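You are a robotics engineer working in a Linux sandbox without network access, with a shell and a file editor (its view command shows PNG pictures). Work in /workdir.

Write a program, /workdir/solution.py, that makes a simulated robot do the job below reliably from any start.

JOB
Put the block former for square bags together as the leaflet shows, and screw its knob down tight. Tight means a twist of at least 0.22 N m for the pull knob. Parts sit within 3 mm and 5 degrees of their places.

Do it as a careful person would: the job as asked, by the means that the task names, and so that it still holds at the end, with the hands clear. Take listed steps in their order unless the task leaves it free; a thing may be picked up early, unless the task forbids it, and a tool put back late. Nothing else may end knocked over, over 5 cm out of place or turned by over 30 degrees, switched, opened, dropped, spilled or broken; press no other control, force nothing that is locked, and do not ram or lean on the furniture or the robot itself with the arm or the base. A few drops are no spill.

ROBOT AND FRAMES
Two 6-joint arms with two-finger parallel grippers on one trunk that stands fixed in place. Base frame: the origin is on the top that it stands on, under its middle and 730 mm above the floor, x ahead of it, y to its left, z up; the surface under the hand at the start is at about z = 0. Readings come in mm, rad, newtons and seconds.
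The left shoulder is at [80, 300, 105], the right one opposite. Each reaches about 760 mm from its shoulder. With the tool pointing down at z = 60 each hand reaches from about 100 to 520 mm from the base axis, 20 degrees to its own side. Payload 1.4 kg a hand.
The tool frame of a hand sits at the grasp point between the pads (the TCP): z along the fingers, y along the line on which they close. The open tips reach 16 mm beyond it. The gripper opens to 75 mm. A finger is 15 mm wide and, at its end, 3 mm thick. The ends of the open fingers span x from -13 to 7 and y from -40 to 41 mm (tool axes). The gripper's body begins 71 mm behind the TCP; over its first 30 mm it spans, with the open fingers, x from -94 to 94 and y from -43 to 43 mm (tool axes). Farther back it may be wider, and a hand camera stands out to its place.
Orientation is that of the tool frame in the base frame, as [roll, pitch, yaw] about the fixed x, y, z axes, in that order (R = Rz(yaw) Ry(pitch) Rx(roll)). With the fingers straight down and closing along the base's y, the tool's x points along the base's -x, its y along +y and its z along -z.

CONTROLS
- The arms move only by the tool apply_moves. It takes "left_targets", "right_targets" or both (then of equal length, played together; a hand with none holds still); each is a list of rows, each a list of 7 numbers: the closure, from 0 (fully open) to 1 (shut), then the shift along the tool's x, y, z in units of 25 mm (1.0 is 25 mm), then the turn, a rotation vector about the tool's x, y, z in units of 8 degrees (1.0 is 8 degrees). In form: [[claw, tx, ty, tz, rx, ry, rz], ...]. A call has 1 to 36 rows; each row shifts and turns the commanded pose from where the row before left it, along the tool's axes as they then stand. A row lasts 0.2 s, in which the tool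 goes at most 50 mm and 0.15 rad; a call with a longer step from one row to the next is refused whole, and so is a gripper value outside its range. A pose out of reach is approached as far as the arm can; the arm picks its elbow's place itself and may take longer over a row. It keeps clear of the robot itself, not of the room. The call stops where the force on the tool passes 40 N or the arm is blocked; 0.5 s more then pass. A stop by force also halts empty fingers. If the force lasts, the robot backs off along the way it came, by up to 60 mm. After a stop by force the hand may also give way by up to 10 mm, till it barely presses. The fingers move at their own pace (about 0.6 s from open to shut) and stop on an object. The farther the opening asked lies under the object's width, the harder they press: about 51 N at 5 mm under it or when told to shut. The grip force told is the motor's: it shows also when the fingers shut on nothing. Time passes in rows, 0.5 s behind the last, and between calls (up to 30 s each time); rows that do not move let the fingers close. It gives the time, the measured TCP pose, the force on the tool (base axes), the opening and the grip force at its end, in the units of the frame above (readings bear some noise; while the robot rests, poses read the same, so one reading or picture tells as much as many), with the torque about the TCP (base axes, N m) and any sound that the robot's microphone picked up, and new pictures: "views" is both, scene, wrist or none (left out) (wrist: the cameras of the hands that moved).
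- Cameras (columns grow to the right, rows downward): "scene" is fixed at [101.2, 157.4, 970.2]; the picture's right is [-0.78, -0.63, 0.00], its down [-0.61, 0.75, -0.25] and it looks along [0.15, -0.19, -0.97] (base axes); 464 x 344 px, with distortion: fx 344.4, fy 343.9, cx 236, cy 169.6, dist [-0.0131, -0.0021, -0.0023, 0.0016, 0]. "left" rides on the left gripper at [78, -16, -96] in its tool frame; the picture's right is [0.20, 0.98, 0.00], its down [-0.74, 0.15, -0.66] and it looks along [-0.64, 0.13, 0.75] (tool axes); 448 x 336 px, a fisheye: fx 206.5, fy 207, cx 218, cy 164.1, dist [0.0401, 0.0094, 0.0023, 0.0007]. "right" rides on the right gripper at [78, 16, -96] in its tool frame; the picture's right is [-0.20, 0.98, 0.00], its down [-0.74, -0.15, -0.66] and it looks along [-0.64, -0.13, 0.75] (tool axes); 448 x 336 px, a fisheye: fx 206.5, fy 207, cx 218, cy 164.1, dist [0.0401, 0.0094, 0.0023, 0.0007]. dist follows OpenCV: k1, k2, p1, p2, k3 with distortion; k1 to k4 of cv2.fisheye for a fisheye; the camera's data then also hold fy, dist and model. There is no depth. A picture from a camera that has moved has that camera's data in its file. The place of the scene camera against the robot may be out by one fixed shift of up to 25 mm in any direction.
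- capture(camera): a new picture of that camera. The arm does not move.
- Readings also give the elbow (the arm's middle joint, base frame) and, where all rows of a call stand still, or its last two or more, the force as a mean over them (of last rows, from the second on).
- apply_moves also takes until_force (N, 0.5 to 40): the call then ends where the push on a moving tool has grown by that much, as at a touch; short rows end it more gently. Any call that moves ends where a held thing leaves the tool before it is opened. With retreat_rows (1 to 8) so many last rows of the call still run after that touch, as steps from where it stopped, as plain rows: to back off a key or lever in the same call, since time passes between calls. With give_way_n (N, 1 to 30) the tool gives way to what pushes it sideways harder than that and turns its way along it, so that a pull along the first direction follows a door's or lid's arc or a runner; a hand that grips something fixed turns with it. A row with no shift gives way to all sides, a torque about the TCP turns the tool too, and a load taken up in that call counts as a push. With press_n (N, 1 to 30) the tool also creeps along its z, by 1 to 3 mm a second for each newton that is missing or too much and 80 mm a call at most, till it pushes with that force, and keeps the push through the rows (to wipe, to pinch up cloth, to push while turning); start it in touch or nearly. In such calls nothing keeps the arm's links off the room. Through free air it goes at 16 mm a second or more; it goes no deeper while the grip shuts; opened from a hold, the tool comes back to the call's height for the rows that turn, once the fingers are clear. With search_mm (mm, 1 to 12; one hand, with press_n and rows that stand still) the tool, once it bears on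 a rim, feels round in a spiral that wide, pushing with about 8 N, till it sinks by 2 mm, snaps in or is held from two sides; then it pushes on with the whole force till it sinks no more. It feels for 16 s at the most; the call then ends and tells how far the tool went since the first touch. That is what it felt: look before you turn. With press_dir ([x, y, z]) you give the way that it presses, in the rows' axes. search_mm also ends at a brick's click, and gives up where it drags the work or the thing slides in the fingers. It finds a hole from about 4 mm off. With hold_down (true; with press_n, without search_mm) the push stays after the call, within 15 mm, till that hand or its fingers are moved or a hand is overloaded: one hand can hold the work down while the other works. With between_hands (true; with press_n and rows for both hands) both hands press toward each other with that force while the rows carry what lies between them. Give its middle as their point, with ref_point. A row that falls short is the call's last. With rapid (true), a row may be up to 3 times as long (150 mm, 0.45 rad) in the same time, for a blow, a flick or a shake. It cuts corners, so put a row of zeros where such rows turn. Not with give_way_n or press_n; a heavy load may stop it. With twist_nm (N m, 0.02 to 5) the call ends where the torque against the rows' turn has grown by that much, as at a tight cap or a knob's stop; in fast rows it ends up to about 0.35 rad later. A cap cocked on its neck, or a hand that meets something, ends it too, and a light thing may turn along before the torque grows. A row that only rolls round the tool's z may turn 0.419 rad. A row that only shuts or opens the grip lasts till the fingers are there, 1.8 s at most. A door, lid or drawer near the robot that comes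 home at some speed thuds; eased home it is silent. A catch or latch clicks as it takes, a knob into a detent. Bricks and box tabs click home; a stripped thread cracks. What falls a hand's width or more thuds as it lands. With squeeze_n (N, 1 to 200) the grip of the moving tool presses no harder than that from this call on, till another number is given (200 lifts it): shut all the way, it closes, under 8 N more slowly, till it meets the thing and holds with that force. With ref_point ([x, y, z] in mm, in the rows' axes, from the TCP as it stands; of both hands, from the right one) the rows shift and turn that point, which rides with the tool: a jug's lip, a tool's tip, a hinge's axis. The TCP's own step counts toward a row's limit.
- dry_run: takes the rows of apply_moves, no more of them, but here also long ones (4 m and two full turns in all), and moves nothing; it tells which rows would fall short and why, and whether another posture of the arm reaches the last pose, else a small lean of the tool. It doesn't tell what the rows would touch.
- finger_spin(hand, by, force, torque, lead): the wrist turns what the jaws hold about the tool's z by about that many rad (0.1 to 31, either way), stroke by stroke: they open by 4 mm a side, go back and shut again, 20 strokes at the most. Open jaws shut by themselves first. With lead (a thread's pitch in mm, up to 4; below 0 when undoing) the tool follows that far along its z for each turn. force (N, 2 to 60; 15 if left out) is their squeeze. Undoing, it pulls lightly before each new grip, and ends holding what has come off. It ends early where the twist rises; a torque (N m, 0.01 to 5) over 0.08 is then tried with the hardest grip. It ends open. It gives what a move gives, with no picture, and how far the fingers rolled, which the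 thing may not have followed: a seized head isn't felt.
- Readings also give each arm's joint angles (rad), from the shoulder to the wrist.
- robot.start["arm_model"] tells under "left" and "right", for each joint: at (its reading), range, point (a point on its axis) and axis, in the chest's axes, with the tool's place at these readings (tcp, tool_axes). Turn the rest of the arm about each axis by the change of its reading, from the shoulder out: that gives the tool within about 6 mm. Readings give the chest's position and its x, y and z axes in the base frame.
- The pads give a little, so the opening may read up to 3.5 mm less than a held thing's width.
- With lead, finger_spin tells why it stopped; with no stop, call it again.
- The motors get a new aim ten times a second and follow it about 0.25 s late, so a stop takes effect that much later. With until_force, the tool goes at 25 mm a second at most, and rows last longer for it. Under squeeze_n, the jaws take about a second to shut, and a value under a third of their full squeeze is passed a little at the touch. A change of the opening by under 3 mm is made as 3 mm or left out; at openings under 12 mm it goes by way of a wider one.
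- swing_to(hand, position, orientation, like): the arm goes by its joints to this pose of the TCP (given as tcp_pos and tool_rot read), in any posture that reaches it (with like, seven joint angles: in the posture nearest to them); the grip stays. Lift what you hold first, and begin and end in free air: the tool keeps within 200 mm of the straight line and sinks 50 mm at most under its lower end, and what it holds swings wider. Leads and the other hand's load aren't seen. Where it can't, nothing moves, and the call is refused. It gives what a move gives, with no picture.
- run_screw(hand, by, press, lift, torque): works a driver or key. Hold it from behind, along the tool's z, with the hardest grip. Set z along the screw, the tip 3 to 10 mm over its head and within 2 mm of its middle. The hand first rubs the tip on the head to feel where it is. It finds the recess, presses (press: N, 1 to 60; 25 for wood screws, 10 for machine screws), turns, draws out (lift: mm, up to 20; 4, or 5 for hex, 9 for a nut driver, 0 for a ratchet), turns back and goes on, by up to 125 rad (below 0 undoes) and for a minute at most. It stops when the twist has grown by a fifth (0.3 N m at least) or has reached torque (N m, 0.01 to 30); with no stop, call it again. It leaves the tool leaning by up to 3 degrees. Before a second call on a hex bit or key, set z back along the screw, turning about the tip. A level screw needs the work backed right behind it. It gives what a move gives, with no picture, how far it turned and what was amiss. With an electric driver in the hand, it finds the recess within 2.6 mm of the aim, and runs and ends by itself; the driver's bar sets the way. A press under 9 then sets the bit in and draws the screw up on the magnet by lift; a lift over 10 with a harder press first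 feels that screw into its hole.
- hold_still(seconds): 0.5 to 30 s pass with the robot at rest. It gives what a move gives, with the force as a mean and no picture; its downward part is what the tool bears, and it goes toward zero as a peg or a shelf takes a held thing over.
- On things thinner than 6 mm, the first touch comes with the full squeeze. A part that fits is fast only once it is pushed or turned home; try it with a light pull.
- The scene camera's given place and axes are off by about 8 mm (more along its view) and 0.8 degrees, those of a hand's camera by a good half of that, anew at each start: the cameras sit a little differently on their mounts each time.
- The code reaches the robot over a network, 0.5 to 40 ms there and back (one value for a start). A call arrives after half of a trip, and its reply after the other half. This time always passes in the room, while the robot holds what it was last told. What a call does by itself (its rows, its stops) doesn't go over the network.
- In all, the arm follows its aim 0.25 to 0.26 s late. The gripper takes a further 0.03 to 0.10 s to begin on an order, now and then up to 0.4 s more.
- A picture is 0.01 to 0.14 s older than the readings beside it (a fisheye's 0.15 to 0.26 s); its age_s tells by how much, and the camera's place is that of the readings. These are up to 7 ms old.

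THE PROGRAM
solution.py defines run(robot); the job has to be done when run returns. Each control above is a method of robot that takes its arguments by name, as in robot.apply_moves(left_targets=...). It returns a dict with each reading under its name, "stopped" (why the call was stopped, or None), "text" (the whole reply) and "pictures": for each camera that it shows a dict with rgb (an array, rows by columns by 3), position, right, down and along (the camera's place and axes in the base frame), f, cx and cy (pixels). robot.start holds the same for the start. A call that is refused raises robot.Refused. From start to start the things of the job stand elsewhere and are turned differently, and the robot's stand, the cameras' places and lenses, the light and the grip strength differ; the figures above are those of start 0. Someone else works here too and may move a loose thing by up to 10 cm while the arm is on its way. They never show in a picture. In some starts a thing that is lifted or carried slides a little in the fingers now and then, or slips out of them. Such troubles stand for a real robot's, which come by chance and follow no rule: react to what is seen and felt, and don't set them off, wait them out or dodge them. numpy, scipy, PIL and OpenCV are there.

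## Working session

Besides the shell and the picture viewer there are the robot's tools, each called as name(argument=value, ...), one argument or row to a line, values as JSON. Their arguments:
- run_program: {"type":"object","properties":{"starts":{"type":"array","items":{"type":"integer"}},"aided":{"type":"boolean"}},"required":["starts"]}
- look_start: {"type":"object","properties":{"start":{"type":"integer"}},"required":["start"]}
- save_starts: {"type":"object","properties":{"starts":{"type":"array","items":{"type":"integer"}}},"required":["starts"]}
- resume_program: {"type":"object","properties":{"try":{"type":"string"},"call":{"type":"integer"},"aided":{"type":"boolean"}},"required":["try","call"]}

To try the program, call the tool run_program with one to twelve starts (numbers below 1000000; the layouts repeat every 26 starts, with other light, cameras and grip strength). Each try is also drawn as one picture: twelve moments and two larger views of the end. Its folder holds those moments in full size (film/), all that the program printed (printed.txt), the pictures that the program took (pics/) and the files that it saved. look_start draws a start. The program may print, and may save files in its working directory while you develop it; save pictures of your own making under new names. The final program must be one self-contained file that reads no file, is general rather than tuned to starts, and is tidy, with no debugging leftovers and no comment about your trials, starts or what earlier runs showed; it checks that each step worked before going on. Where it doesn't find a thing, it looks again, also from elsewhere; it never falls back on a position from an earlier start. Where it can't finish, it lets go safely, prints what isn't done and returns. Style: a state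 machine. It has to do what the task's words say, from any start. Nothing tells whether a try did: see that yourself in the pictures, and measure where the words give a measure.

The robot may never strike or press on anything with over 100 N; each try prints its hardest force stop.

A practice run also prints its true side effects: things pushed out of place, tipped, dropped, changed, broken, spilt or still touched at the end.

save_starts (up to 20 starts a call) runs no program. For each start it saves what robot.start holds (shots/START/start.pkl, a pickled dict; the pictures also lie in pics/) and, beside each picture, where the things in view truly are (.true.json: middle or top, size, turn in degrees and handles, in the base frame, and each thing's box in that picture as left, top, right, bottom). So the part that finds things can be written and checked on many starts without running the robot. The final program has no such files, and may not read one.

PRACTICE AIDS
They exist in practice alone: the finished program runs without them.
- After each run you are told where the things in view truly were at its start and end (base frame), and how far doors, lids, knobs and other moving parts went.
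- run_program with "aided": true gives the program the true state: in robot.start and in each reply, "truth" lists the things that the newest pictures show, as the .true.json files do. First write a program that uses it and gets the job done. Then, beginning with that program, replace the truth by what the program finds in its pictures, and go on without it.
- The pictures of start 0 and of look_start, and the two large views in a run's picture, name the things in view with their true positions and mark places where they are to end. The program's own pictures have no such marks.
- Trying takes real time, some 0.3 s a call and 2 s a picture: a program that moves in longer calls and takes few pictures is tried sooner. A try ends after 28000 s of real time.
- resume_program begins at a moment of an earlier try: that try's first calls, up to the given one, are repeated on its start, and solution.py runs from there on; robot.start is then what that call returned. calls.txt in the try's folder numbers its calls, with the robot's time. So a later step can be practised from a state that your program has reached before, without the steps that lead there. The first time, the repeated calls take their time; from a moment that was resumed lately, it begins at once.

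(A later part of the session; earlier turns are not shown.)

```bash
cd /workdir && cat src/c_kinematics.py src/f_arm.py
```

```text
# ----------------------------------------------------------------------------
# Kinematics of one arm, as its motors read it; every function takes batches
# ----------------------------------------------------------------------------
MOVING_JOINTS = [0, 1, 3, 4, 5, 6]
FINGERS_DOWN = np.diag([-1.0, 1.0, -1.0])


def about(axis, angles):
    angles = np.asarray(angles, float)
    result = np.zeros(angles.shape + (3, 3))
    a, b = (axis + 1) % 3, (axis + 2) % 3
    result[..., axis, axis] = 1
    result[..., a, a] = result[..., b, b] = np.cos(angles)
    result[..., b, a] = np.sin(angles)
    result[..., a, b] = -np.sin(angles)
    return result


def aimed(position, heading, lean):
    """A tool pose with level jaws, whose fingers lean from straight down toward the heading."""
    return pose(position, about(2, heading) @ about(1, -lean) @ FINGERS_DOWN)


class Chain:
    """Base turn, three parallel hinges, a side swing and a roll, measured from the arm model."""

    def __init__(self, model, chest):
        at = np.array(model['at'])[MOVING_JOINTS]
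        points = np.array(model['point'])[MOVING_JOINTS] + chest
        axes = np.array(model['axis'])[MOVING_JOINTS]
        self.limits = np.array(model['range'])[MOVING_JOINTS]
        self.sign = -np.sign(axes[0, 2])
        self.base = points[0] * (1, 1, 0)
        wrist = points[5] + axes[5] * ((points[4] - points[5]) @ axes[5])
        heading = about(2, -self.sign * at[0])
        spots = [self.base, points[1], points[2], points[3], wrist]
        hinges = np.r_[0, np.cumsum(at[1:4])]
        self.links = np.array([(heading @ about(1, hinge)).T @ (end - start) * (1, 0, 1)
                               for hinge, start, end in zip(hinges, spots, spots[1:])])
        self.reach = np.zeros(3)
        self.reach = self.forward(at)[:3, :3].T @ (np.array(model['tcp']) + chest - wrist)

    def frames(self, joints):
        """Places of shoulder, elbow, wrist hinge and wrist centre; axes of the swung link and the tool."""
        joints = np.asarray(joints, float)
        heading = about(2, -self.sign * joints[..., 0])
        hinges = np.cumsum(joints[..., 1:4], -1)
        spots = [self.base + heading @ self.links[0]]
        for index in range(3):
            spots.append(spots[-1] + (heading @ about(1, hinges[..., index])) @ self.links[index + 1])
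        swung = heading @ about(1, hinges[..., 2] - np.pi) @ about(0, self.sign * (joints[..., 4] - np.pi / 2))
        return spots, swung, swung @ about(2, self.sign * joints[..., 5]) @ FINGERS_DOWN

    def forward(self, joints):
        spots, _, tool = self.frames(joints)
        result = np.zeros(tool.shape[:-2] + (4, 4))
        result[..., :3, :3], result[..., :3, 3], result[..., 3, 3] = tool, spots[3] + tool @ self.reach, 1
        return result

    def solve(self, tools):
        """Joint angles for tool poses, whatever the joints' limits; NaN where out of reach."""
        tools = np.asarray(tools, float)
        wrist = tools[..., :3, 3] - tools[..., :3, :3] @ self.reach - self.base
        heading = np.arctan2(wrist[..., 1], wrist[..., 0])
        rest = about(2, -heading) @ tools[..., :3, :3] @ FINGERS_DOWN
        swing = np.arcsin(np.clip(-rest[..., 1, 2], -1, 1))
        last = np.arctan2(rest[..., 0, 2], rest[..., 2, 2]) + np.pi
        roll = np.arctan2(rest[..., 1, 0], rest[..., 1, 1])
        hinge = (about(2, -heading) @ wrist[..., None])[..., 0] - about(1, last) @ self.links[3] - self.links[0]
        span = np.hypot(hinge[..., 0], hinge[..., 2])
        upper, fore = np.linalg.norm(self.links[1:3], axis=1)
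        slants = np.arctan2(self.links[1:3, 0], self.links[1:3, 2])
        with np.errstate(invalid='ignore'):
            bend = np.arccos((span ** 2 - upper ** 2 - fore ** 2) / (2 * upper * fore))
        first = (np.arctan2(hinge[..., 0], hinge[..., 2]) - slants[0]
                 - np.arctan2(fore * np.sin(bend), upper + fore * np.cos(bend)))
        second = bend + slants[0] - slants[1]
        return np.stack([-self.sign * heading, first, second, wrap(last - first - second),
                         np.pi / 2 + self.sign * swing, self.sign * roll], -1)

    def slack(self, joints):
        """How far, in rad, the nearest joint is from an end of its range."""
        room = np.minimum(joints - self.limits[:, 0], self.limits[:, 1] - joints).min(-1)
        return np.where(np.isnan(room), -1.0, room)

    def gravity(self, joints):
        """Rough torques of the arm's own weight about its joints, in N m."""
        (shoulder, elbow, hinge, wrist), swung, tool = self.frames(joints)
        lumps = [(1.2, (shoulder + elbow) / 2), (1.0, (elbow + hinge) / 2), (0.85, wrist),
                 (0.7, wrist + tool @ (9.0, 0.0, 70.0))]
        across = about(2, -self.sign * np.asarray(joints)[..., 0])[..., 1]
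        axes = [(shoulder, across, 0), (elbow, across, 1), (hinge, across, 2), (wrist, self.sign * swung[..., 0], 3)]
        torques = [sum((np.cross(centre - point, -9.81e-3 * mass * UP) * axis).sum(-1) for mass, centre in lumps[first:])
                   for point, axis, first in axes]
        return np.stack([0 * torques[0]] + torques + [0 * torques[0]], -1)
# ----------------------------------------------------------------------------
# An arm: where it truly is, what room it takes, and how it is moved
# ----------------------------------------------------------------------------
class Trouble(Exception):
    """A step did not work out."""


def spread_of(mm, degrees):
    return np.r_[np.broadcast_to(mm, 3), np.broadcast_to(degrees, 3) * DEG]


STAND, OFFSET, SAG, DRIFT, MOUNT = (slice(6 * index, 6 * index + 6) for index in range(5))
ARM_DOUBT = np.r_[spread_of(4.0, 0.8), np.full(6, 1.4 * DEG), np.array([0, 0.1, 0.3, 1.2, 2.0, 0]) * DEG,
                  spread_of(0.7, 0.22), spread_of((2.6, 2.8, 4.8), 0.4)]
# Per joint, in rad: how far the command has to lead it either way, the least move that it makes
# cleanly, and the error that is not worth a move; then by how many rows it trails the shoulder
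FRICTION_LEAD = np.array([[-5, -13, -20, -14, -12, -9], [5, 11, 7, 10, 12, 9]]) * 1e-3
RUN_UP = np.array([14, 14, 25, 25, 20, 20]) * 1e-3
JOINT_TOLERANCE = np.array([1.0, 1.5, 1.5, 1.5, 1.5, 5.0]) * 1e-3
SLOWNESS = np.array([0, 0, 0, 0.5, 0.4, 0.4])


@functools.lru_cache(maxsize=None)
def hand_balls(side, opening):
    """Balls (x, y, z, radius) that cover the hand, fingers first."""
    balls = []
    for sign, z in itertools.product((1, -1), (14, 7, 0, -10, -22, -36, -54)):
        radius = np.interp(-z, (-14, 14, 56), (2.0, 3.6, 12.5))
        front, back = 7 - radius, np.interp(-z, (-16, 33, 56), (-6, -41, -60)) + radius
        for x in np.linspace(back, front, 3 if z > -15 else 4):
            balls.append((x, sign * (opening / 2 + radius), z, radius))
    balls += [(x, y, -80, 17) for x in (-82, -56, -30, -4) for y in (-38, -13, 13, 38)]
    toward = -16 if side == 'left' else 16
    balls += [(-44, 0, -112, 36), (10, 0, -112, 16), (35, toward / 3, -112, 15), (58, toward / 2, -112, 16),
              (85, toward, -105, 25)]
    return np.array(balls, float)


class Arm:
    def __init__(self, rig, side):
        start = rig.robot.start
        self.rig, self.side = rig, side
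        self.inward = -1 if side == 'left' else 1
        self.chain = Chain(start['arm_model'][side], np.array(start['chest position']))
        self.read(start)
        self.command, self.in_step = self.told_tool, False
        self.cast = colour_cast(start['pictures'][side]['rgb'])
        self.told_mount = inverse(self.told_tool) @ Picture(start['pictures'][side], self.cast).told_pose
        self.errors = np.zeros(len(ARM_DOUBT))
        self.looked_from = self.joints
        self.leads = collections.defaultdict(FRICTION_LEAD.copy)
        self.closure, self.load = 0.0, None
        rig.belief.enrol(self, ARM_DOUBT)

    def read(self, reply):
        turned_by = Rotation.from_euler('xyz', reply[self.side + '_tool_rot']).as_matrix()
        self.told_tool = pose(reply[self.side + '_tcp_pos'], turned_by)
        self.joints = self.chain.solve(self.told_tool)
        self.opening = reply[self.side + '_opening']

    def correct(self, step):
        self.errors += step

    # Where it truly is
    def stand(self):
        return pose(self.chain.base) @ nudge(self.errors[STAND]) @ pose(-self.chain.base)

    def bend(self, joints):
        return self.errors[OFFSET] + self.errors[SAG] * self.chain.gravity(joints)

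    def tool(self, joints=None):
        joints = self.joints if joints is None else joints
        return self.stand() @ self.chain.forward(joints + self.bend(joints)) @ nudge(self.errors[DRIFT])

    def mount(self):
        return self.told_mount @ nudge(self.errors[MOUNT])

    def solve(self, tools):
        """The joint readings at which the tool truly stands in these poses."""
        true = self.chain.solve(inverse(self.stand()) @ tools @ inverse(nudge(self.errors[DRIFT])))
        return true - self.bend(true - self.bend(true))

    def slack(self, tools):
        return self.chain.slack(self.solve(tools))

    def eased(self, tool):
        """Joints for a pose, leaning it outward as little as the joints' ranges call for."""
        outward = tool[:3, 3] - self.chain.base
        axis = np.cross(outward, UP) / length(outward[:2])
        joints = self.solve(np.array([spun(tool, tool[:3, 3], lean * DEG, axis) for lean in range(0, 62, 2)]))
        return joints[np.minimum(self.chain.slack(joints), 0.06).argmax()]

    def posture(self, bearing, radius, height, lean, roll=0.0):
        """Joints for a pose given round the arm's base; bearing and roll count toward the other arm."""
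        heading = self.inward * bearing * DEG
        spot = self.chain.base + (radius * np.cos(heading), radius * np.sin(heading), height)
        return self.solve(aimed(spot, heading + self.inward * roll * DEG, lean * DEG))

    def balls(self, joints, opening, load=None):
        """Centres and radii of balls that cover hand, load, wrist and forearm, for a batch of joints."""
        (_, elbow, hinge, wrist), swung, axes = self.chain.frames(joints + self.bend(joints))
        hand = hand_balls(self.side, round(opening))
        if load is not None:
            points = carry(load.frame, load.shape.points[::len(load.shape.points) // 70])
            hand = np.vstack([hand, np.c_[points, np.ones(len(points))]])
        centres = wrist[:, None] + (hand[:, :3] + self.chain.reach) @ axes.transpose(0, 2, 1)
        links = [wrist, wrist + 58 * swung[..., 0]] + [hinge + share * (elbow - hinge) for share in (0, .25, .5, .75, 1)]
        centres = np.concatenate([centres, np.stack(links, 1)], 1)
        return carry(self.stand(), centres), np.r_[hand[:, 3], np.full(len(links), 46.0)]

    # How it is moved
    @property
    def lead(self):
        return self.leads[self.load and self.load.kind]

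    def lead_for(self, way):
        return np.where(way > 0, self.lead[1], self.lead[0])

    def waypoints(self, start, end, pace):
        """A straight line in joint space, cut into rows."""
        marks = self.chain.forward(np.linspace(start, end, 9))
        steps = np.array([step_between(a, b) for a, b in zip(marks, marks[1:])])
        count = 8 * max(np.linalg.norm(steps[:, :3], axis=1).max() / pace,
                        np.linalg.norm(steps[:, 3:], axis=1).max() / min(0.12, pace / 200))
        return list(np.linspace(start, end, max(1, int(np.ceil(count))) + 1)[1:])

    def row(self, step=np.zeros(6)):
        return [float(value) for value in np.r_[self.closure, step[:3] / 25, step[3:] / (8 * DEG)]]

    def send(self, rows, **options):
        for first in range(0, len(rows), 36):
            reply = self.rig.call('apply_moves', **{self.side + '_targets': rows[first:first + 36]}, **options)
            if reply['stopped'] or 'out of reach' in reply['text']:
                self.command, self.in_step = self.told_tool, False
                raise Trouble(f"the {self.side} arm stopped: {reply['stopped'] or 'out of reach'}")
        return reply

    def follow(self, path, pace=30.0, **options):
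        """Take the command through these joint angles, with the slow wrist joints a little ahead."""
        marks = [self.chain.solve(self.command)]
        for joints in path + path[-1:]:
            marks += self.waypoints(marks[-1], joints, pace)
        ahead = marks[1:] + SLOWNESS * np.clip(np.diff(marks, axis=0), -0.03, 0.03)
        low, high = self.chain.limits.T
        rows = []
        for tool in self.chain.forward(np.clip(ahead, low + 0.01, high - 0.01)):
            rows.append(self.row(step_between(self.command, tool)))
            self.command = tool
        return self.send(rows, **options)

    def glide(self, goal, way, learning, pace, run_up=None):
        """Command each joint as far beyond its goal as friction held it back before; way 0 leaves it at rest."""
        resting = (self.chain.solve(self.command) + self.joints + self.lead.mean(0)) / 2
        path = [] if run_up is None else [goal - run_up + self.lead_for(-way)] * 2 + [goal - run_up + self.lead_for(way)]
        self.follow([np.where(way == 0, resting, joints) for joints in path + [goal + self.lead_for(way)]], pace)
        self.lead[(way > 0).astype(int), np.arange(6)] += np.clip(goal - self.joints, -learning, learning) * (way != 0)
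        np.clip(self.lead, FRICTION_LEAD - 0.03, FRICTION_LEAD + 0.03, out=self.lead)

    def miss(self, goal, point):
        """How far, in mm, a point of the tool is from its goal; height and turn count for less."""
        tool = self.tool()
        off = carry(tool, point) - carry(goal, point)
        return max(length(off[:2]), abs(off[2]) / 2, length(step_between(tool, goal)[3:]) / DEG / 1.5)

    def settle(self, goal, tolerance, point):
        """Come down to a pose exactly: joints stick, so each try repeats the same short run from above."""
        joints = self.solve(goal)
        if self.chain.slack(joints) < 0.005:
            raise Trouble(f'a pose is out of reach for the {self.side} arm')
        run_up = 4 * (joints - self.solve(shift(z=2.5) @ goal))
        way = np.where(run_up < 0, -1, 1)
        for attempt in range(9):
            if self.miss(goal, point) < tolerance * (1 + attempt / 8):
                return
            wrong = np.abs(joints - self.joints) > JOINT_TOLERANCE
            wrong[1:4] = True
            self.glide(joints, way * wrong, 0.02, 6.0, way * np.maximum(np.abs(run_up), RUN_UP))

    def creep(self, poses, point=np.zeros(3), give=np.inf, learning=0.004, pace=6.0):
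        """Go through poses one by one; False if something held the hand back by more than it may give."""
        course = carry(poses[-1], point) - carry(self.tool(), point)
        before = self.joints
        for goal in poses:
            joints = self.eased(goal)
            step, error = joints - before, joints - self.joints
            way = np.where(np.abs(step) > 0.005, np.sign(step), np.sign(error) * (np.abs(error) > 0.005))
            self.glide(joints, way, learning, pace)
            before = joints
            if (carry(goal, point) - carry(self.tool(), point)) @ course > give * length(course):
                return False
        return True

    def relax(self):
        """Stop pushing against whatever the hand has met."""
        self.follow([self.joints + self.lead.mean(0)])

    def set_opening(self, opening, **options):
        self.closure = 1 - opening / FULL_OPENING
        self.send([self.row()] * 2, **options)

    def picture(self):
        return self.send([self.row()], views='wrist')['pictures'][self.side]

    def get_in_step(self):
        """After a stop the command is only roughly known; in free air, set it anew."""
        if not self.in_step:
            angles = Rotation.from_matrix(self.told_tool[:3, :3]).as_euler('xyz')
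            self.command, self.in_step = self.told_tool, True
            self.rig.call('swing_to', hand=self.side, position=self.command[:3, 3].tolist(), orientation=angles.tolist())


class Rig:
    def __init__(self, robot):
        self.robot, self.belief = robot, Belief()
        self.arms = [Arm(self, side) for side in ('left', 'right')]
        self.arms[0].other, self.arms[1].other = self.arms[::-1]

    def call(self, control, **arguments):
        try:
            reply = getattr(self.robot, control)(**arguments)
        except self.robot.Refused as refusal:
            raise Trouble(f'{control} was refused: {refusal}') from refusal
        for arm in self.arms:
            arm.read(reply)
        return reply
```

```bash
cd /workdir && cat src/d_vision.py src/e_belief.py
```

```text
# ----------------------------------------------------------------------------
# Pictures, and fitting a shape's edges to them
# ----------------------------------------------------------------------------
# Mean and spread of redness, blueness and brightness, once the camera's cast is taken out
COLOURS = {'table': ((-0.13, 0.10, 4.72), (0.035, 0.028, 0.3)), 'sole': ((0.0, -0.01, 4.9), (0.025, 0.04, 0.3)),
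           'core': ((0.20, -0.32, 4.4), (0.04, 0.06, 0.4)), 'filler': ((0.31, -0.21, 3.8), (0.07, 0.07, 0.42)),
           'gusset': ((-0.48, -0.27, 4.0), (0.12, 0.1, 0.45)), 'cover': ((0.22, -1.05, 4.6), (0.05, 0.22, 0.4)),
           'knob': ((-0.03, 0.03, 3.6), (0.06, 0.05, 0.42))}


def hues_of(rgb):
    red, green, blue = np.log(cv2.GaussianBlur(rgb.astype(np.float32), (0, 0), 0.6) + 6).transpose(2, 0, 1)
    return np.stack([red - green, blue - green, (red + green + blue) / 3], -1)


def colour_cast(rgb):
    """How a camera's colours are off, judged by the blue table top, which has to be in the picture."""
    hues = hues_of(rgb).reshape(-1, 3)
    hues = hues[(hues[:, 2] > np.median(hues[:, 2]) - 0.3) & (hues[:, 1] > -0.08)]
    blueness = hues[:, 1] - hues[:, 0]
    table = hues[np.abs(blueness - np.percentile(blueness, 88) + 0.02) < 0.07]
    return np.median(table, axis=0) - COLOURS['table'][0]


def colour_shares(hues):
    """For each known colour, how likely each pixel is to show it."""
    odds = {name: (1 + (((hues - np.float32(mean)) / np.float32(spread)) ** 2).sum(-1) / 5) ** -4 / np.prod(spread)
            for name, (mean, spread) in COLOURS.items()}
    total = sum(odds.values()) + 0.5
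    return {name: (value / total).astype(np.float32) for name, value in odds.items()}


class Picture:
    def __init__(self, data, cast):
        rgb = data['rgb'].astype(np.float32)
        self.height, self.width = rgb.shape[:2]
        self.focal = np.array([data['f'], data.get('fy', data['f'])])
        self.middle = np.array([data['cx'], data['cy']])
        self.lens = np.array(data.get('dist', [0.0] * 5))
        self.fisheye = data.get('model') == 'fisheye'
        u, _, v = np.linalg.svd(np.array([data['right'], data['down'], data['along']]).T)
        self.told_pose = pose(data['position'], u @ v)
        unlit = (cv2.blur(rgb.max(2), (3, 3)) < 9).astype(np.uint8)
        rows, columns = np.indices(unlit.shape)
        unlit[np.hypot(columns - self.middle[0], rows - self.middle[1]) < 0.45 * self.width] = 0
        unlit *= self.fisheye
        self.usable = self.open_view = cv2.erode(1 - unlit, np.ones((7, 7), np.uint8), borderValue=0) > 0
        self.pixel_rays = self.rays(np.stack([columns, rows], -1))
        self.shares = colour_shares(hues_of(rgb) - np.float32(cast))
        grey = rgb.mean(2, keepdims=True)
        self.tones = np.concatenate([grey, 1.5 * (rgb - grey)], 2) * np.float32(np.exp(-cast[2]))

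    def camera(self):
        return self.told_pose

    def project(self, points):
        """Pixels of points given in the camera's frame."""
        k = self.lens
        if self.fisheye:
            aside = np.maximum(np.hypot(points[..., 0], points[..., 1]), 1e-9)
            angle = np.minimum(np.arctan2(aside, points[..., 2]), 1.7)
            a2 = angle * angle
            bent = angle * (1 + a2 * (k[0] + a2 * (k[1] + a2 * (k[2] + a2 * k[3]))))
            return points[..., :2] * (bent / aside)[..., None] * self.focal + self.middle
        flat = points[..., :2] / np.maximum(points[..., 2:], 1e-3)
        r2 = np.minimum((flat * flat).sum(-1, keepdims=True), 1.5)
        return flat * (1 + r2 * (k[0] + r2 * k[1])) * self.focal + self.middle

    def rays(self, pixels):
        """Unit rays through pixels, in the camera's frame."""
        flat = (np.asarray(pixels, float) - self.middle) / self.focal
        bent = np.maximum(np.linalg.norm(flat, axis=-1), 1e-9)
        k, size = self.lens, bent
        for _ in range(8):
            a2 = size * size
            size = bent / (1 + a2 * (k[0] + a2 * (k[1] + self.fisheye * a2 * (k[2] + a2 * k[3]))))
        angle = size if self.fisheye else np.arctan(size)
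        return np.concatenate([flat * (np.sin(angle) / bent)[..., None], np.cos(angle)[..., None]], -1)

    def inside(self, pixels):
        column, row = np.round(pixels[..., 0]).astype(int), np.round(pixels[..., 1]).astype(int)
        within = (column >= 0) & (column < self.width) & (row >= 0) & (row < self.height)
        return within & self.usable[np.clip(row, 0, self.height - 1), np.clip(column, 0, self.width - 1)]

    def look_up(self, image, pixels):
        """The values of an image at pixels; NaN outside the open view."""
        columns = np.clip(np.round(pixels[..., 0]), 0, self.width - 1).astype(int)
        rows = np.clip(np.round(pixels[..., 1]), 0, self.height - 1).astype(int)
        return np.where(self.open_view[rows, columns], image[rows, columns], np.nan)

    def window(self, shape, frame, pad):
        """The rows and columns in which a shape may show."""
        pixels = self.project(carry(frame, shape.skeleton))
        low = np.clip(pixels.min(0) - pad - 2, 0, (self.width, self.height)).astype(int)
        high = np.clip(pixels.max(0) + pad + 3, 0, (self.width, self.height)).astype(int)
        return slice(low[1], high[1]), slice(low[0], high[0])

    def silhouette(self, shape, frame, pad):
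        """A window round a shape, and the shape's distance at each of its pixels."""
        window = self.window(shape, frame, pad)
        return window, self.depth_map([(shape, frame)], window)[window]

    def depth_map(self, bodies, window=(slice(0, 10 ** 4),) * 2):
        depth = np.full((self.height, self.width), np.inf)
        for shape, frame in bodies:
            part = tuple(slice(max(a.start, b.start), min(a.stop, b.stop))
                         for a, b in zip(window, self.window(shape, frame, 0)))
            rays = self.pixel_rays[part]
            if rays.size:
                found = shape.entry(-frame[:3, :3].T @ frame[:3, 3], rays.reshape(-1, 3) @ frame[:3, :3])
                depth[part] = np.minimum(depth[part], found.reshape(rays.shape[:2]))
        return depth


def sample(image, pixels):
    grid = pixels.astype(np.float32).reshape(len(pixels), -1, 2)
    values = cv2.remap(image, grid[..., 0], grid[..., 1], cv2.INTER_LINEAR, borderMode=cv2.BORDER_REPLICATE)
    return values.reshape(pixels.shape[:-1] + image.shape[2:])


def hit_distance(rays, bodies, grow=0.0):
    """How far rays from the camera go before they meet one of the (shape, pose) bodies."""
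    nearest = np.full(len(rays), np.inf)
    for shape, frame in bodies:
        centre = carry(frame, shape.centre)
        size = np.linalg.norm(rays, axis=1)
        close = np.linalg.norm(np.cross(rays, centre), axis=1) < (shape.radius + grow + 1) * size
        if close.any():
            eye = -frame[:3, :3].T @ frame[:3, 3]
            nearest[close] = np.minimum(nearest[close], shape.entry(eye, rays[close] @ frame[:3, :3], grow))
    return nearest


class EdgeView:
    """The edge points of a shape that a camera sees, with their pixels, normals and weights."""

    def __init__(self, picture, shape, frame, others):
        points, along = carry(frame, shape.points), shape.along @ frame[:3, :3].T
        pixels = picture.project(points)
        tangent = (picture.project(points + 0.5 * along) - pixels) / 0.5
        scale = np.linalg.norm(tangent, axis=1)
        seen = picture.inside(pixels) & (scale > 0.12)
        seen[seen] = hit_distance(points[seen], [(shape, frame)], -0.12) > 1
        aside = np.cross(points[seen], along[seen])
        aside *= 0.2 / np.linalg.norm(aside, axis=1, keepdims=True)
        outline = seen.copy()
        outline[seen] = np.isinf(np.maximum(*[hit_distance(points[seen] + side * aside, [(shape, frame)])
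                                              for side in (1, -1)]))
        if shape.outline_only:
            seen &= outline
        seen[seen] = hit_distance(points[seen], others, -0.1) > 1
        seen[seen] = hit_distance(points[seen], others, 1.5) > 1 - 4 / np.linalg.norm(points[seen], axis=1)
        self.local, self.pixels, self.outline = shape.points[seen], pixels[seen], outline[seen]
        self.tangent = tangent[seen] / scale[seen, None]
        self.normal = np.stack([-self.tangent[:, 1], self.tangent[:, 0]], 1)
        offset = self.pixels[None] - self.pixels[:, None]
        across = np.abs((offset * self.normal[:, None]).sum(2))
        beside = np.abs((offset * self.tangent[:, None]).sum(2)) < 0.5 + 1.5 * scale[seen][None]
        parallel, owner = np.abs(self.tangent @ self.tangent.T), shape.owner[seen]
        rival = beside & (owner[None] != owner[:, None]) & (parallel > 0.85) & ((across > 0.35) | (parallel < 0.997))
        room = np.where(rival, across, 99).min(1, initial=99)
        self.room = np.where(self.outline, np.maximum(room, 6), room)
        self.weight = np.where(room > 2.5, 1, np.where(self.outline, 0.4, 0.04)) * np.minimum(scale[seen], 1.3)


def find_steps(image, view, reach):
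    """Offset along its normal, and strength, of the colour step nearest each edge point."""
    offsets = np.arange(-reach - 1.5, reach + 1.6, 0.5)
    lines = view.pixels[:, None] + offsets[None, :, None] * view.normal[:, None]
    profile = sum(sample(image, lines + side * view.tangent[:, None]) for side in (-1.0, 0.0, 1.0)) / 3
    profile = profile.reshape(len(lines), len(offsets), -1)
    slope = np.linalg.norm(profile[:, 4:] + profile[:, 3:-1] - profile[:, 1:-3] - profile[:, :-4], axis=2) / 2
    where = offsets[3:-3]
    left, mid, right = slope[:, :-2], slope[:, 1:-1], slope[:, 2:]
    width = np.clip(0.5 * view.room, 1.0, 0.7 * reach)[:, None]
    merit = np.where((mid >= left) & (mid > right), mid * np.exp(-0.5 * (where / width) ** 2), 0)
    best = merit.argmax(1)
    pick = np.arange(len(best)), best
    bend = np.minimum(left[pick] - 2 * mid[pick] + right[pick], -1e-6)
    found = where[best] + 0.5 * np.clip(0.5 * (left[pick] - right[pick]) / bend, -1, 1)
    return found, np.where(merit[pick] > 0, mid[pick], 0)


def edge_slopes(picture, frame, local, normal):
    """How each edge pixel moves along its normal with a step of the shape, in the shape's axes."""
    points = carry(frame, local)
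    pixels = picture.project(points)
    push = np.stack([((picture.project(points + 0.05 * axis) - pixels) * normal).sum(1) / 0.05
                     for axis in frame[:3, :3].T], 1)
    return np.hstack([push, np.cross(local, push)]), pixels


class Match:
    """The pose of a shape that best fits the edges in a picture, near a guess of known spread."""

    def __init__(self, picture, shape, guess, spread, start, others, reaches):
        self.frame, self.support, self.surprise = start, 0.0, 0.0
        self.range = length(carry(start, shape.centre))
        prior = np.linalg.inv(spread)
        for reach in reaches:
            self.view = view = EdgeView(picture, shape, self.frame, others)
            if view.weight.sum() < 3:
                return
            offset, strength = find_steps(picture.tones, view, reach)
            found = view.pixels + offset[:, None] * view.normal
            self.clarity = strength ** 2 / (strength ** 2 + 9 ** 2)
            for sweep in range(3):
                slopes, pixels = edge_slopes(picture, self.frame, view.local, view.normal)
                self.miss = miss = ((found - pixels) * view.normal).sum(1)
                width = max(0.4, reach / (2.5 + 1.5 * sweep))
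                weight = view.weight * self.clarity / (1 + (miss / width) ** 2) / max(0.5, reach / 4) ** 2
                information, pull = slopes.T @ (slopes * weight[:, None]), slopes.T @ (weight * miss)
                home = step_between(self.frame, guess)
                self.frame = self.frame @ nudge(np.linalg.solve(information + prior, pull + prior @ home))
        counts = view.weight * np.where(view.outline, 1, 0.5)
        expected = np.where(view.outline, 1, 0.25 + 0.75 * self.clarity)
        self.support = counts @ (self.clarity / (1 + (miss / 0.8) ** 4)) / (counts @ expected)
        sight_line = self.frame[:3, :3].T @ carry(self.frame, shape.centre)
        floor = np.diag(np.r_[np.full(3, 0.0012 * self.range), np.full(3, (0.1 + 0.001 * self.range) * DEG)] ** 2)
        floor[:3, :3] += np.outer(sight_line, sight_line) * 0.004 ** 2
        soften = np.linalg.inv(np.eye(6) + information @ floor)
        self.information, self.rest = soften @ information, soften @ -prior @ step_between(self.frame, guess)
        self.pull = self.pull_toward(guess)
        self.surprise = step_between(guess, self.frame) @ np.linalg.solve(spread + floor, step_between(guess, self.frame))

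    def pull_toward(self, frame):
        return self.rest + self.information @ step_between(frame, self.frame)
# ----------------------------------------------------------------------------
# One Kalman filter over the arms' calibration errors and the parts' poses
# ----------------------------------------------------------------------------
class Belief:
    """Holds the covariance; each owner keeps its own values and takes corrections."""

    def __init__(self):
        self.spread = np.zeros((0, 0))
        self.owners = []

    def enrol(self, owner, sigma):
        owner.slot = np.arange(len(self.spread), len(self.spread) + len(sigma))
        self.spread = np.pad(self.spread, (0, len(sigma)))
        self.owners.append(owner)
        self.fade(owner.slot, 0, sigma)

    def fade(self, slot, keep, sigma):
        """Keep only a share of what is known of some values, and add this much doubt."""
        self.spread[slot] *= keep
        self.spread[:, slot] *= keep
        self.spread[slot, slot] += np.square(sigma)

    def tie(self, slot, other, slopes, sigma):
        """From now on some values follow others, within this much play."""
        self.spread[slot] = slopes @ self.spread[other]
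        self.spread[:, slot] = self.spread[:, other] @ slopes.T
        self.spread[np.ix_(slot, slot)] += sigma @ sigma.T

    def foresee(self, slopes):
        return slopes @ self.spread @ slopes.T

    def update(self, slopes, information, pull):
        """Take in a measured pose, given by its information matrix and its pull on the foreseen one."""
        gain = self.spread @ slopes.T @ np.linalg.inv(np.eye(6) + information @ self.foresee(slopes))
        step = gain @ pull
        self.spread -= gain @ information @ slopes @ self.spread
        self.spread = (self.spread + self.spread.T) / 2
        for owner in self.owners:
            owner.correct(step[owner.slot])
```

```bash
cd /workdir && cat src/g_scene.py
```

```text
# ----------------------------------------------------------------------------
# What is on the table, as the hand cameras show it
# ----------------------------------------------------------------------------
ON_TABLE = spread_of((0, 0, 0.1), (0.05, 0.05, 0))
IN_HAND = spread_of((2.0, 0.5, 2.0), (0.7, 2.0, 0.7))
TABLE_CELLS = np.stack(np.meshgrid(np.arange(-100, 900, 10.0), np.arange(-800, 800, 10.0), 0.0, indexing='ij'), -1)[:, :, 0]
CLUTTER_HEIGHT = 42.0


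def doubt_on_table(mm, degrees):
    return ON_TABLE + spread_of((mm, mm, 0), (0, 0, degrees))


def both(matrix):
    return np.kron(np.eye(2), matrix)


def footprint_gap(shape, frame, points):
    """How far, seen from above, points lie outside a shape's bounding box."""
    local = carry(inverse(frame), points * (1, 1, 0) + UP * carry(frame, shape.centre)[2])
    return np.linalg.norm(np.maximum(np.maximum(shape.low - local, local - shape.high), 0), axis=-1)


class Part:
    """A part whose pose is kept in the base frame, or in the tool frame of the arm that holds it."""

    def __init__(self, kind, frame):
        self.kind, self.shape, self.frame = kind, SHAPES[kind], frame
        self.holder, self.seat = None, None
        self.trust, self.nearest, self.sight = 0, np.inf, None

    def correct(self, step):
        self.frame = pose(self.frame[:3, 3] + step[:3], rotation(step[3:]) @ self.frame[:3, :3])

    def where(self):
        return self.frame if self.holder is None else self.holder.tool() @ self.frame

    def middle(self):
        return carry(self.where(), self.shape.centre)


class Sight(Picture):
    """A picture from a hand camera, with the arm's joints at that moment."""

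    def __init__(self, arm, data):
        super().__init__(data, arm.cast)
        self.arm, self.joints, self.tried = arm, arm.joints, set()
        self.hand = hand_shape(round(arm.opening * 2) / 2)
        self.hand_depth = self.depth_map([self.own_hand()])
        self.open_view = self.usable & (cv2.dilate(np.isfinite(self.hand_depth).astype(np.uint8), np.ones((5, 5))) == 0)

    def camera(self):
        return self.arm.tool(self.joints) @ self.arm.mount()

    def own_hand(self):
        return self.hand, inverse(self.arm.mount())

    def frame_of(self, part):
        if part.holder is self.arm:
            return inverse(self.arm.mount()) @ part.frame
        return inverse(self.camera()) @ part.where()

    def camera_slopes(self):
        """How the camera moves, in its own axes, with each of the arm's errors."""
        camera, errors, slopes = self.camera(), self.arm.errors, []
        for index in range(len(errors)):
            errors[index] += 1e-4
            slopes.append(step_between(camera, self.camera()) / 1e-4)
            errors[index] -= 1e-4
        return np.array(slopes).T

    def slopes(self, frame, camera_slopes, part=None, in_hand=False):
        """How a thing seen at this pose moves, in its own axes, with all that the filter estimates."""
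        slopes = np.zeros((6, len(self.arm.rig.belief.spread)))
        moved = np.vstack([camera_slopes[:3] + np.cross(camera_slopes[3:].T, frame[:3, 3]).T, camera_slopes[3:]])
        used = MOUNT if in_hand else slice(None)
        slopes[:, self.arm.slot[used]] = -(both(frame[:3, :3].T) @ moved)[:, used]
        if part is not None:
            slopes[:, part.slot] = both(part.frame[:3, :3].T)
        return slopes

    def overlay(self, kind, frame, hidden, reach):
        """Slide a part's silhouette over its colour: best score, its pixel shift, and the share in view."""
        window, depth = self.silhouette(SHAPES[kind], frame, reach + 4)
        body = np.isfinite(depth)
        if body.sum() < 12:
            return 0.0, np.zeros(2), 0.0
        ring = (cv2.dilate(body.astype(np.uint8), np.ones((7, 7))) > 0) & ~body
        if kind == 'sole':
            body[body] = carry(inverse(frame), self.pixel_rays[window][body] * depth[body, None])[:, 2] < PLATE_HEIGHT + 1
        body = cv2.erode(body.astype(np.uint8), np.ones((3, 3))) > 0
        shown = self.usable[window] & (hidden[window] > np.where(np.isfinite(depth), depth, depth.min()) - 2)
        own, table = self.shares[kind][window], self.shares['table'][window]
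        scores = sum(cv2.matchTemplate(np.pad(gain * shown, reach).astype(np.float32), mask.astype(np.float32), cv2.TM_CCORR)
                     for gain, mask in ((1.25 * own - 0.75 * table - 0.25, body), (-0.6 * own, ring)))
        row, column = np.unravel_index(scores.argmax(), scores.shape)
        return scores.max(), np.array([column, row]) - reach, (body & shown).sum()

    def locate(self, kind, guesses, spread, others, tries=1, slide=True):
        """The best match for a part, starting from those of the guessed poses that fit its colour best."""
        shape = SHAPES[kind]
        hidden = np.minimum(self.hand_depth, self.depth_map(others, self.window(shape, guesses[0], 60)))
        starts = []
        for guess in guesses:
            moves = np.vstack([edge_slopes(self, guess, shape.centre[None], normal[None])[0] for normal in np.eye(2)])
            doubt = moves @ spread @ moves.T
            reach = int(min(40, 3 * np.sqrt(np.trace(doubt))))
            score, moved, _ = self.overlay(kind, guess, hidden, reach * (slide and reach > 2))
            starts.append((score, guess, guess @ nudge(spread @ moves.T @ np.linalg.solve(doubt, moved))))
        starts.sort(key=lambda start: -start[0])
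        reaches = (5, 3, 2, 2) if reach > 2 else (3, 2, 2)
        best = None
        for _, guess, start in starts[:tries]:
            match = Match(self, shape, guess, spread, start, others + [self.own_hand()], reaches)
            score, _, match.area = self.overlay(kind, match.frame, hidden, 0)
            match.colour = score / max(match.area, 1)
            match.merit = match.support + 0.5 * match.colour - 0.002 * match.surprise
            if best is None or match.merit > best.merit:
                best = match
        return best


class Scene:
    def __init__(self, rig):
        self.rig, self.belief = rig, rig.belief
        self.parts, self.seated, self.sights, self.leaflet = [], {}, [], None
        self.bare = np.zeros(TABLE_CELLS.shape[:2], bool)
        self.cluttered = ~self.bare
        overview = rig.robot.start['pictures']['scene']
        self.overview = Picture(overview, colour_cast(overview['rgb']))

    def bodies(self, sight, without=None):
        """All known things but one, in the frame of a camera."""
        bodies = [(part.shape, sight.frame_of(part)) for part in self.parts if part is not without]
        if self.leaflet is not None:
            bodies.append((LEAFLET, inverse(sight.camera()) @ self.leaflet))
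        other = sight.arm.other
        return bodies + [(hand_shape(round(other.opening)), inverse(sight.camera()) @ other.tool())]

    def loose(self, kind=None):
        return [part for part in self.parts if not part.holder and not part.seat and kind in (None, part.kind)]

    def look(self, arm, search=False):
        sight = Sight(arm, arm.picture())
        self.study(sight, search)
        return sight

    def take(self, part, arm):
        """The jaws have shut on a part, which squares it up between them."""
        frame = inverse(arm.tool()) @ part.frame
        nearest = frame[:3, np.abs(frame[1, :3]).argmax()]
        square = np.cross(nearest * np.sign(nearest[1]), (0, 1, 0))
        frame = pose(matrix=rotation(square)) @ frame
        part.frame = shift(y=-carry(frame, part.shape.centre)[1]) @ frame
        self.seated.pop(part.seat, None)
        part.holder, part.seat, arm.load = arm, None, part
        self.belief.fade(part.slot, 0, 1.5 * IN_HAND)

    def let_go(self, arm, seat=None):
        """The part in the hand now stands on the table, or in the named seat."""
        part, arm.load = arm.load, None
        frame = part.where()
        part.holder, part.seat, part.nearest = None, seat, np.inf
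        part.frame = upright(frame[0, 3], frame[1, 3], yaw_of(frame), SEATS[seat].place[2, 3] if seat else 0.0)
        self.belief.fade(part.slot, 0, doubt_on_table(6, 4))
        if seat:
            self.seated[seat] = part

    def jostle(self, mm, degrees):
        """The former may have been pushed as a whole, and its parts within their play."""
        self.belief.fade(self.seated['sole'].slot, 1, doubt_on_table(mm, degrees))
        for name, seat in SEATS.items():
            if name in self.seated and seat.anchor:
                part, anchor = self.seated[name], self.seated[seat.anchor]
                slopes = np.eye(6)
                slopes[:3, 3:] = np.cross(np.eye(3), part.frame[:3, 3] - anchor.frame[:3, 3]).T
                play = spread_of((*seat.play[:2], 0.2), (0.15, 0.15, seat.play[2]))
                self.belief.tie(part.slot, anchor.slot, slopes, both(part.frame[:3, :3]) * play)

    def map_table(self):
        """Where no picture shows the bare table or a known part, something else may be lying."""
        for sight in [self.overview] + self.sights:
            pixels = sight.project(carry(inverse(sight.camera()), TABLE_CELLS))
            self.bare |= sight.inside(pixels) & (sight.look_up(sight.shares['table'], pixels) > 0.7)
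        for part in self.loose():
            self.bare |= footprint_gap(part.shape, part.frame, TABLE_CELLS) < 25
        patches = cv2.morphologyEx(np.uint8(~self.bare), cv2.MORPH_OPEN, np.ones((5, 5)))
        self.cluttered = cv2.dilate(patches, np.ones((7, 7))) > 0

    def clutter_at(self, points):
        cells = np.round((points[..., :2] - TABLE_CELLS[0, 0, :2]) / 10).astype(int)
        cells = np.clip(cells, 0, np.array(self.cluttered.shape) - 1)
        return self.cluttered[cells[..., 0], cells[..., 1]]

    def measure_mount(self, sight):
        """The outline of the fingers tells how the camera sits on the hand."""
        for _ in range(2):
            hand, guess = sight.own_hand()
            slopes = sight.slopes(guess, sight.camera_slopes(), in_hand=True)
            spread = self.belief.foresee(slopes)
            starts = [shift(x, y) @ guess for x in (-4, 0, 4) for y in (-4, 0, 4)]
            match = max((Match(sight, hand, guess, spread, start, [], (6, 4, 2, 2)) for start in starts),
                        key=lambda match: match.support)
            if match.support > 0.8:
                self.belief.update(slopes, match.information, match.pull)
                sight.hand_depth = sight.depth_map([sight.own_hand()])
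                return True
        return False

    def settle_drift(self, sight):
        """The small errors that the arm's model leaves change as the arm moves on."""
        arm = sight.arm
        keep = np.exp(-0.02 - length(sight.joints - arm.looked_from) / 0.6)
        self.belief.fade(arm.slot[DRIFT], keep, ARM_DOUBT[DRIFT] * np.sqrt(1 - keep ** 2))
        arm.errors[DRIFT] *= keep
        arm.looked_from = sight.joints

    def study(self, sight, search=True):
        """Follow the known parts in a picture, then look in it for others."""
        self.settle_drift(sight)
        camera_slopes = sight.camera_slopes()
        for part in sorted(self.parts, key=lambda part: length(sight.frame_of(part)[:3, 3])):
            if part.holder in (None, sight.arm):
                self.follow(sight, part, camera_slopes)
        while search and self.search(sight, camera_slopes):
            pass

    def follow(self, sight, part, camera_slopes):
        guess, others = sight.frame_of(part), self.bodies(sight, part)
        points = carry(guess, part.shape.points[::4])
        shown = sight.inside(sight.project(points)) & (hit_distance(points, others + [sight.own_hand()], -1) > 1)
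        loose = part.holder is None and part.seat is None
        if shown.mean() < (0.45 if loose else 0.1):
            return
        slopes = sight.slopes(guess, camera_slopes, part, part.holder is not None)
        if part.holder:
            match = self.match_in_hand(sight, part, slopes, others)
        else:
            match = sight.locate(part.kind, [guess], self.belief.foresee(slopes), others)
        if match.support > 0.55 and match.colour > 0.3 and match.surprise < 40:
            self.belief.update(slopes, match.information, match.pull_toward(guess))
            part.trust, part.sight = min(part.trust + 1, 3), sight
            part.match = match
        elif loose and match.area > 60 and match.colour < -0.1:
            part.trust -= 2
            if part.trust < 0 or match.range < 330:
                self.parts.remove(part)

    def match_in_hand(self, sight, part, slopes, others):
        """A held part may have slid or swung between the pads."""
        to_camera, best = inverse(sight.arm.mount()), None
        down = sight.arm.tool()[:3, :3].T @ -UP * (1, 0, 1)
        across = np.cross(down, (0, 1, 0))
        for drops, sides, swings, doubt in (((0, 3, 6, 10), (0,), (0,), 1), ((-4, 0, 5, 10, 16), (-6, 0, 6), range(-24, 25, 8), 4)):
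            self.belief.fade(part.slot, 1, doubt * IN_HAND)
            guesses = [to_camera @ pose(drop * down + side * across) @ turn(y=swing * DEG) @ part.frame
                       for drop, side, swing in itertools.product(drops, sides, swings)]
            best = sight.locate(part.kind, guesses, self.belief.foresee(slopes), others, tries=4 * doubt, slide=False)
            if best.support > 0.62:
                break
        return best

    def search(self, sight, camera_slopes):
        """Add the part that best explains a patch of colour which no known part accounts for."""
        sure = [(part.shape, sight.frame_of(part)) for part in self.parts
                if part.holder or part.seat or (part.sight is sight and part.nearest < 1.3 * part.match.range)]
        explained = cv2.dilate(np.isfinite(sight.depth_map(sure)).astype(np.uint8), np.ones((5, 5))) > 0
        found = []
        for kind in SHAPES:
            mask = ((sight.shares[kind] > 0.5) & sight.open_view & ~explained).astype(np.uint8)
            _, _, stats, centres = cv2.connectedComponentsWithStats(cv2.morphologyEx(mask, cv2.MORPH_OPEN, np.ones((3, 3))))
            for area, centre in zip(stats[1:, cv2.CC_STAT_AREA], centres[1:]):
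                key = kind, area, tuple(centre.round())
                if area > 30 and key not in sight.tried:
                    match = self.explain(sight, kind, area, centre, camera_slopes)
                    found += [(match.merit * match.area ** 0.2, kind, match, key)] if match else []
                    if not match:
                        sight.tried.add(key)
        if not found:
            return False
        _, kind, match, key = max(found, key=lambda entry: entry[0])
        sight.tried.add(key)
        self.admit(sight, kind, match, camera_slopes)
        return True

    def explain(self, sight, kind, area, pixel, camera_slopes):
        """The match of a part standing where a patch of its colour is seen, if it is a convincing one."""
        camera, shape = sight.camera(), SHAPES[kind]
        ray = camera[:3, :3] @ sight.rays(pixel)
        spot = camera[:3, 3] + ray * ((PLATE_HEIGHT if kind == 'sole' else shape.centre[2]) - camera[2, 3]) / min(ray[2], -0.01)
        if not self.could_stand_at(spot):
            return None
        yaws = np.arange(0, SYMMETRY[kind] - 0.01, 15 * DEG)
        guesses = [inverse(camera) @ upright(spot[0], spot[1], yaw) for yaw in yaws]
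        seeming = np.isfinite(sight.silhouette(shape, guesses[0], 0)[1]).sum()
        if not 0.25 * seeming < area < 3 * seeming:
            return None
        others = [(part.shape, sight.frame_of(part)) for part in self.parts
                  if part.sight is sight and length((part.middle() - spot)[:2]) > 40]
        seen = self.belief.foresee(sight.slopes(guesses[0], camera_slopes))
        spread = np.diag(np.r_[0, 0, seen[2, 2], np.full(2, np.trace(seen[3:5, 3:5]) / 2), 0] + doubt_on_table(25, 10) ** 2)
        match = sight.locate(kind, guesses, spread, others, tries=5)
        whole = sight.inside(sight.project(carry(match.frame, shape.points))).mean()
        around = camera @ match.frame
        foot = at_height(rectangle(shape.low[0] - 10, shape.high[0] + 10, shape.low[1] - 10, shape.high[1] + 10), 0)
        foot = np.vstack([np.linspace(a, b, 6) for a, b in loop(foot)])
        foot = carry(match.frame, foot)
        table, paper = [np.nansum(sight.look_up(sight.shares[name], sight.project(foot))) for name in ('table', 'sole')]
        convincing = match.support > 0.62 and match.colour > 0.5 and whole > 0.75 and table > max(5, 1.5 * paper)
        return match if convincing and self.could_stand_at(around[:3, 3]) else None

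    def could_stand_at(self, spot):
        robot = [(0, 0)] + [arm.chain.base[:2] for arm in self.rig.arms]
        behind = self.leaflet is not None and (np.abs(carry(inverse(self.leaflet), spot)[:2]) < (195, 80)).all()
        return (-80 < spot[0] < 820 and abs(spot[1]) < 750 and not behind
                and min(length(spot[:2] - point) for point in robot) > 75)

    def admit(self, sight, kind, match, camera_slopes):
        """Enter a newly matched part, unless one that was seen from nearer stands in its place."""
        seen = sight.camera() @ match.frame
        part = Part(kind, upright(seen[0, 3], seen[1, 3], yaw_of(seen)))
        rivals = [other for other in self.parts if length((other.middle() - part.middle())[:2]) < 30]
        if any(other.holder or other.seat or other.nearest < 0.9 * match.range for other in rivals):
            return
        same = [other for other in rivals if other.kind == kind]
        before = same[0].frame if same else part.frame
        if same:
            same[0].frame, part = part.frame, same[0]
            self.belief.fade(part.slot, 0, doubt_on_table(30, 15))
        else:
            self.belief.enrol(part, doubt_on_table(30, 15))
        self.parts = [other for other in self.parts if other not in rivals] + [part]
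        guess = sight.frame_of(part)
        self.belief.update(sight.slopes(guess, camera_slopes, part), match.information, match.pull_toward(guess))
        part.frame = most_like(kind, part.frame, before)
        part.trust, part.nearest, part.sight, part.match = 1, match.range, sight, match

    def find_leaflet(self):
        """Search for the pose at which the leaflet's outline has paper inside and table outside."""
        rounds = [(35, 12 * DEG, 35), (12, 4 * DEG, 20), (4, 1.3 * DEG, 10)]
        for step, angle, gap in rounds[0 if self.leaflet is None else 1:]:
            if self.leaflet is None:
                axes = np.arange(200, 900, step), np.arange(-700, 700, step), np.arange(-np.pi, np.pi, angle)
            else:
                axes = [middle + size * np.arange(-4, 5) for middle, size in
                        zip((*self.leaflet[:2, 3], yaw_of(self.leaflet)), (step, step, angle))]
            poses = np.stack(np.meshgrid(*axes), -1).reshape(-1, 3)
            scores = np.concatenate([self.leaflet_scores(batch, gap) for batch in np.array_split(poses, len(poses) // 700)])
            self.leaflet = upright(*poses[scores.argmax()])

    def leaflet_scores(self, poses, gap):
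        slope = (LEAFLET_RIDGE - LEAFLET_FRONT) / length(LEAFLET_RIDGE - LEAFLET_FRONT)
        across, back = np.eye(3)[:2]
        pairs = [(LEAFLET_FRONT + x * across, slope, -back) for x in np.linspace(-170, 170, 7)]
        for side in (across, -across):
            pairs += [(LEAFLET_FRONT + LEAFLET_HALF * side + distance * way, -side, side)
                      for way, distance in ((slope, 50), (slope, 110), (slope, 170), (back, 60), (back, 140))]
        face = [LEAFLET_FRONT + x * across + up * slope for x in np.linspace(-175, 175, 8) for up in (45, 80, 165, 200)]
        groups = [[edge + gap * inward for edge, inward, _ in pairs], [edge + gap * out for edge, _, out in pairs], face,
                  [LEAFLET_FRONT + x * across + up * slope for x, up in LEAFLET_YELLOW]]
        points = np.vstack(groups) @ about(2, poses[:, 2]).transpose(0, 2, 1) + (poses * (1, 1, 0))[:, None]
        scores = 0
        for sight in [self.overview] + self.sights:
            camera = sight.camera()
            pixels = sight.project(carry(inverse(camera), points))
            inside, outside, printed, spots = np.split(pixels, np.cumsum([len(group) for group in groups[:3]]), 1)
            paper, table = sight.shares['sole'] + sight.shares['knob'], sight.shares['table']
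            scores += np.nansum(np.minimum(sight.look_up(paper, inside), sight.look_up(table, outside)), 1)
            scores -= np.nansum(sight.look_up(table, inside), 1) + np.nansum(sight.look_up(table, printed), 1)
            yellow = cv2.dilate(sight.shares['cover'], np.ones((round(0.3 * gap + 3) * 2 + 1,) * 2))
            found = np.nan_to_num(sight.look_up(yellow, spots) - 0.5).sum(1)
            toward = camera[:3, 3] - points[:, -1]
            facing = (toward * (about(2, poses[:, 2]) @ np.cross(across, slope))).sum(1) / np.linalg.norm(toward, axis=1)
            scores += 8 * (facing > 0.15) * found
        return scores
```

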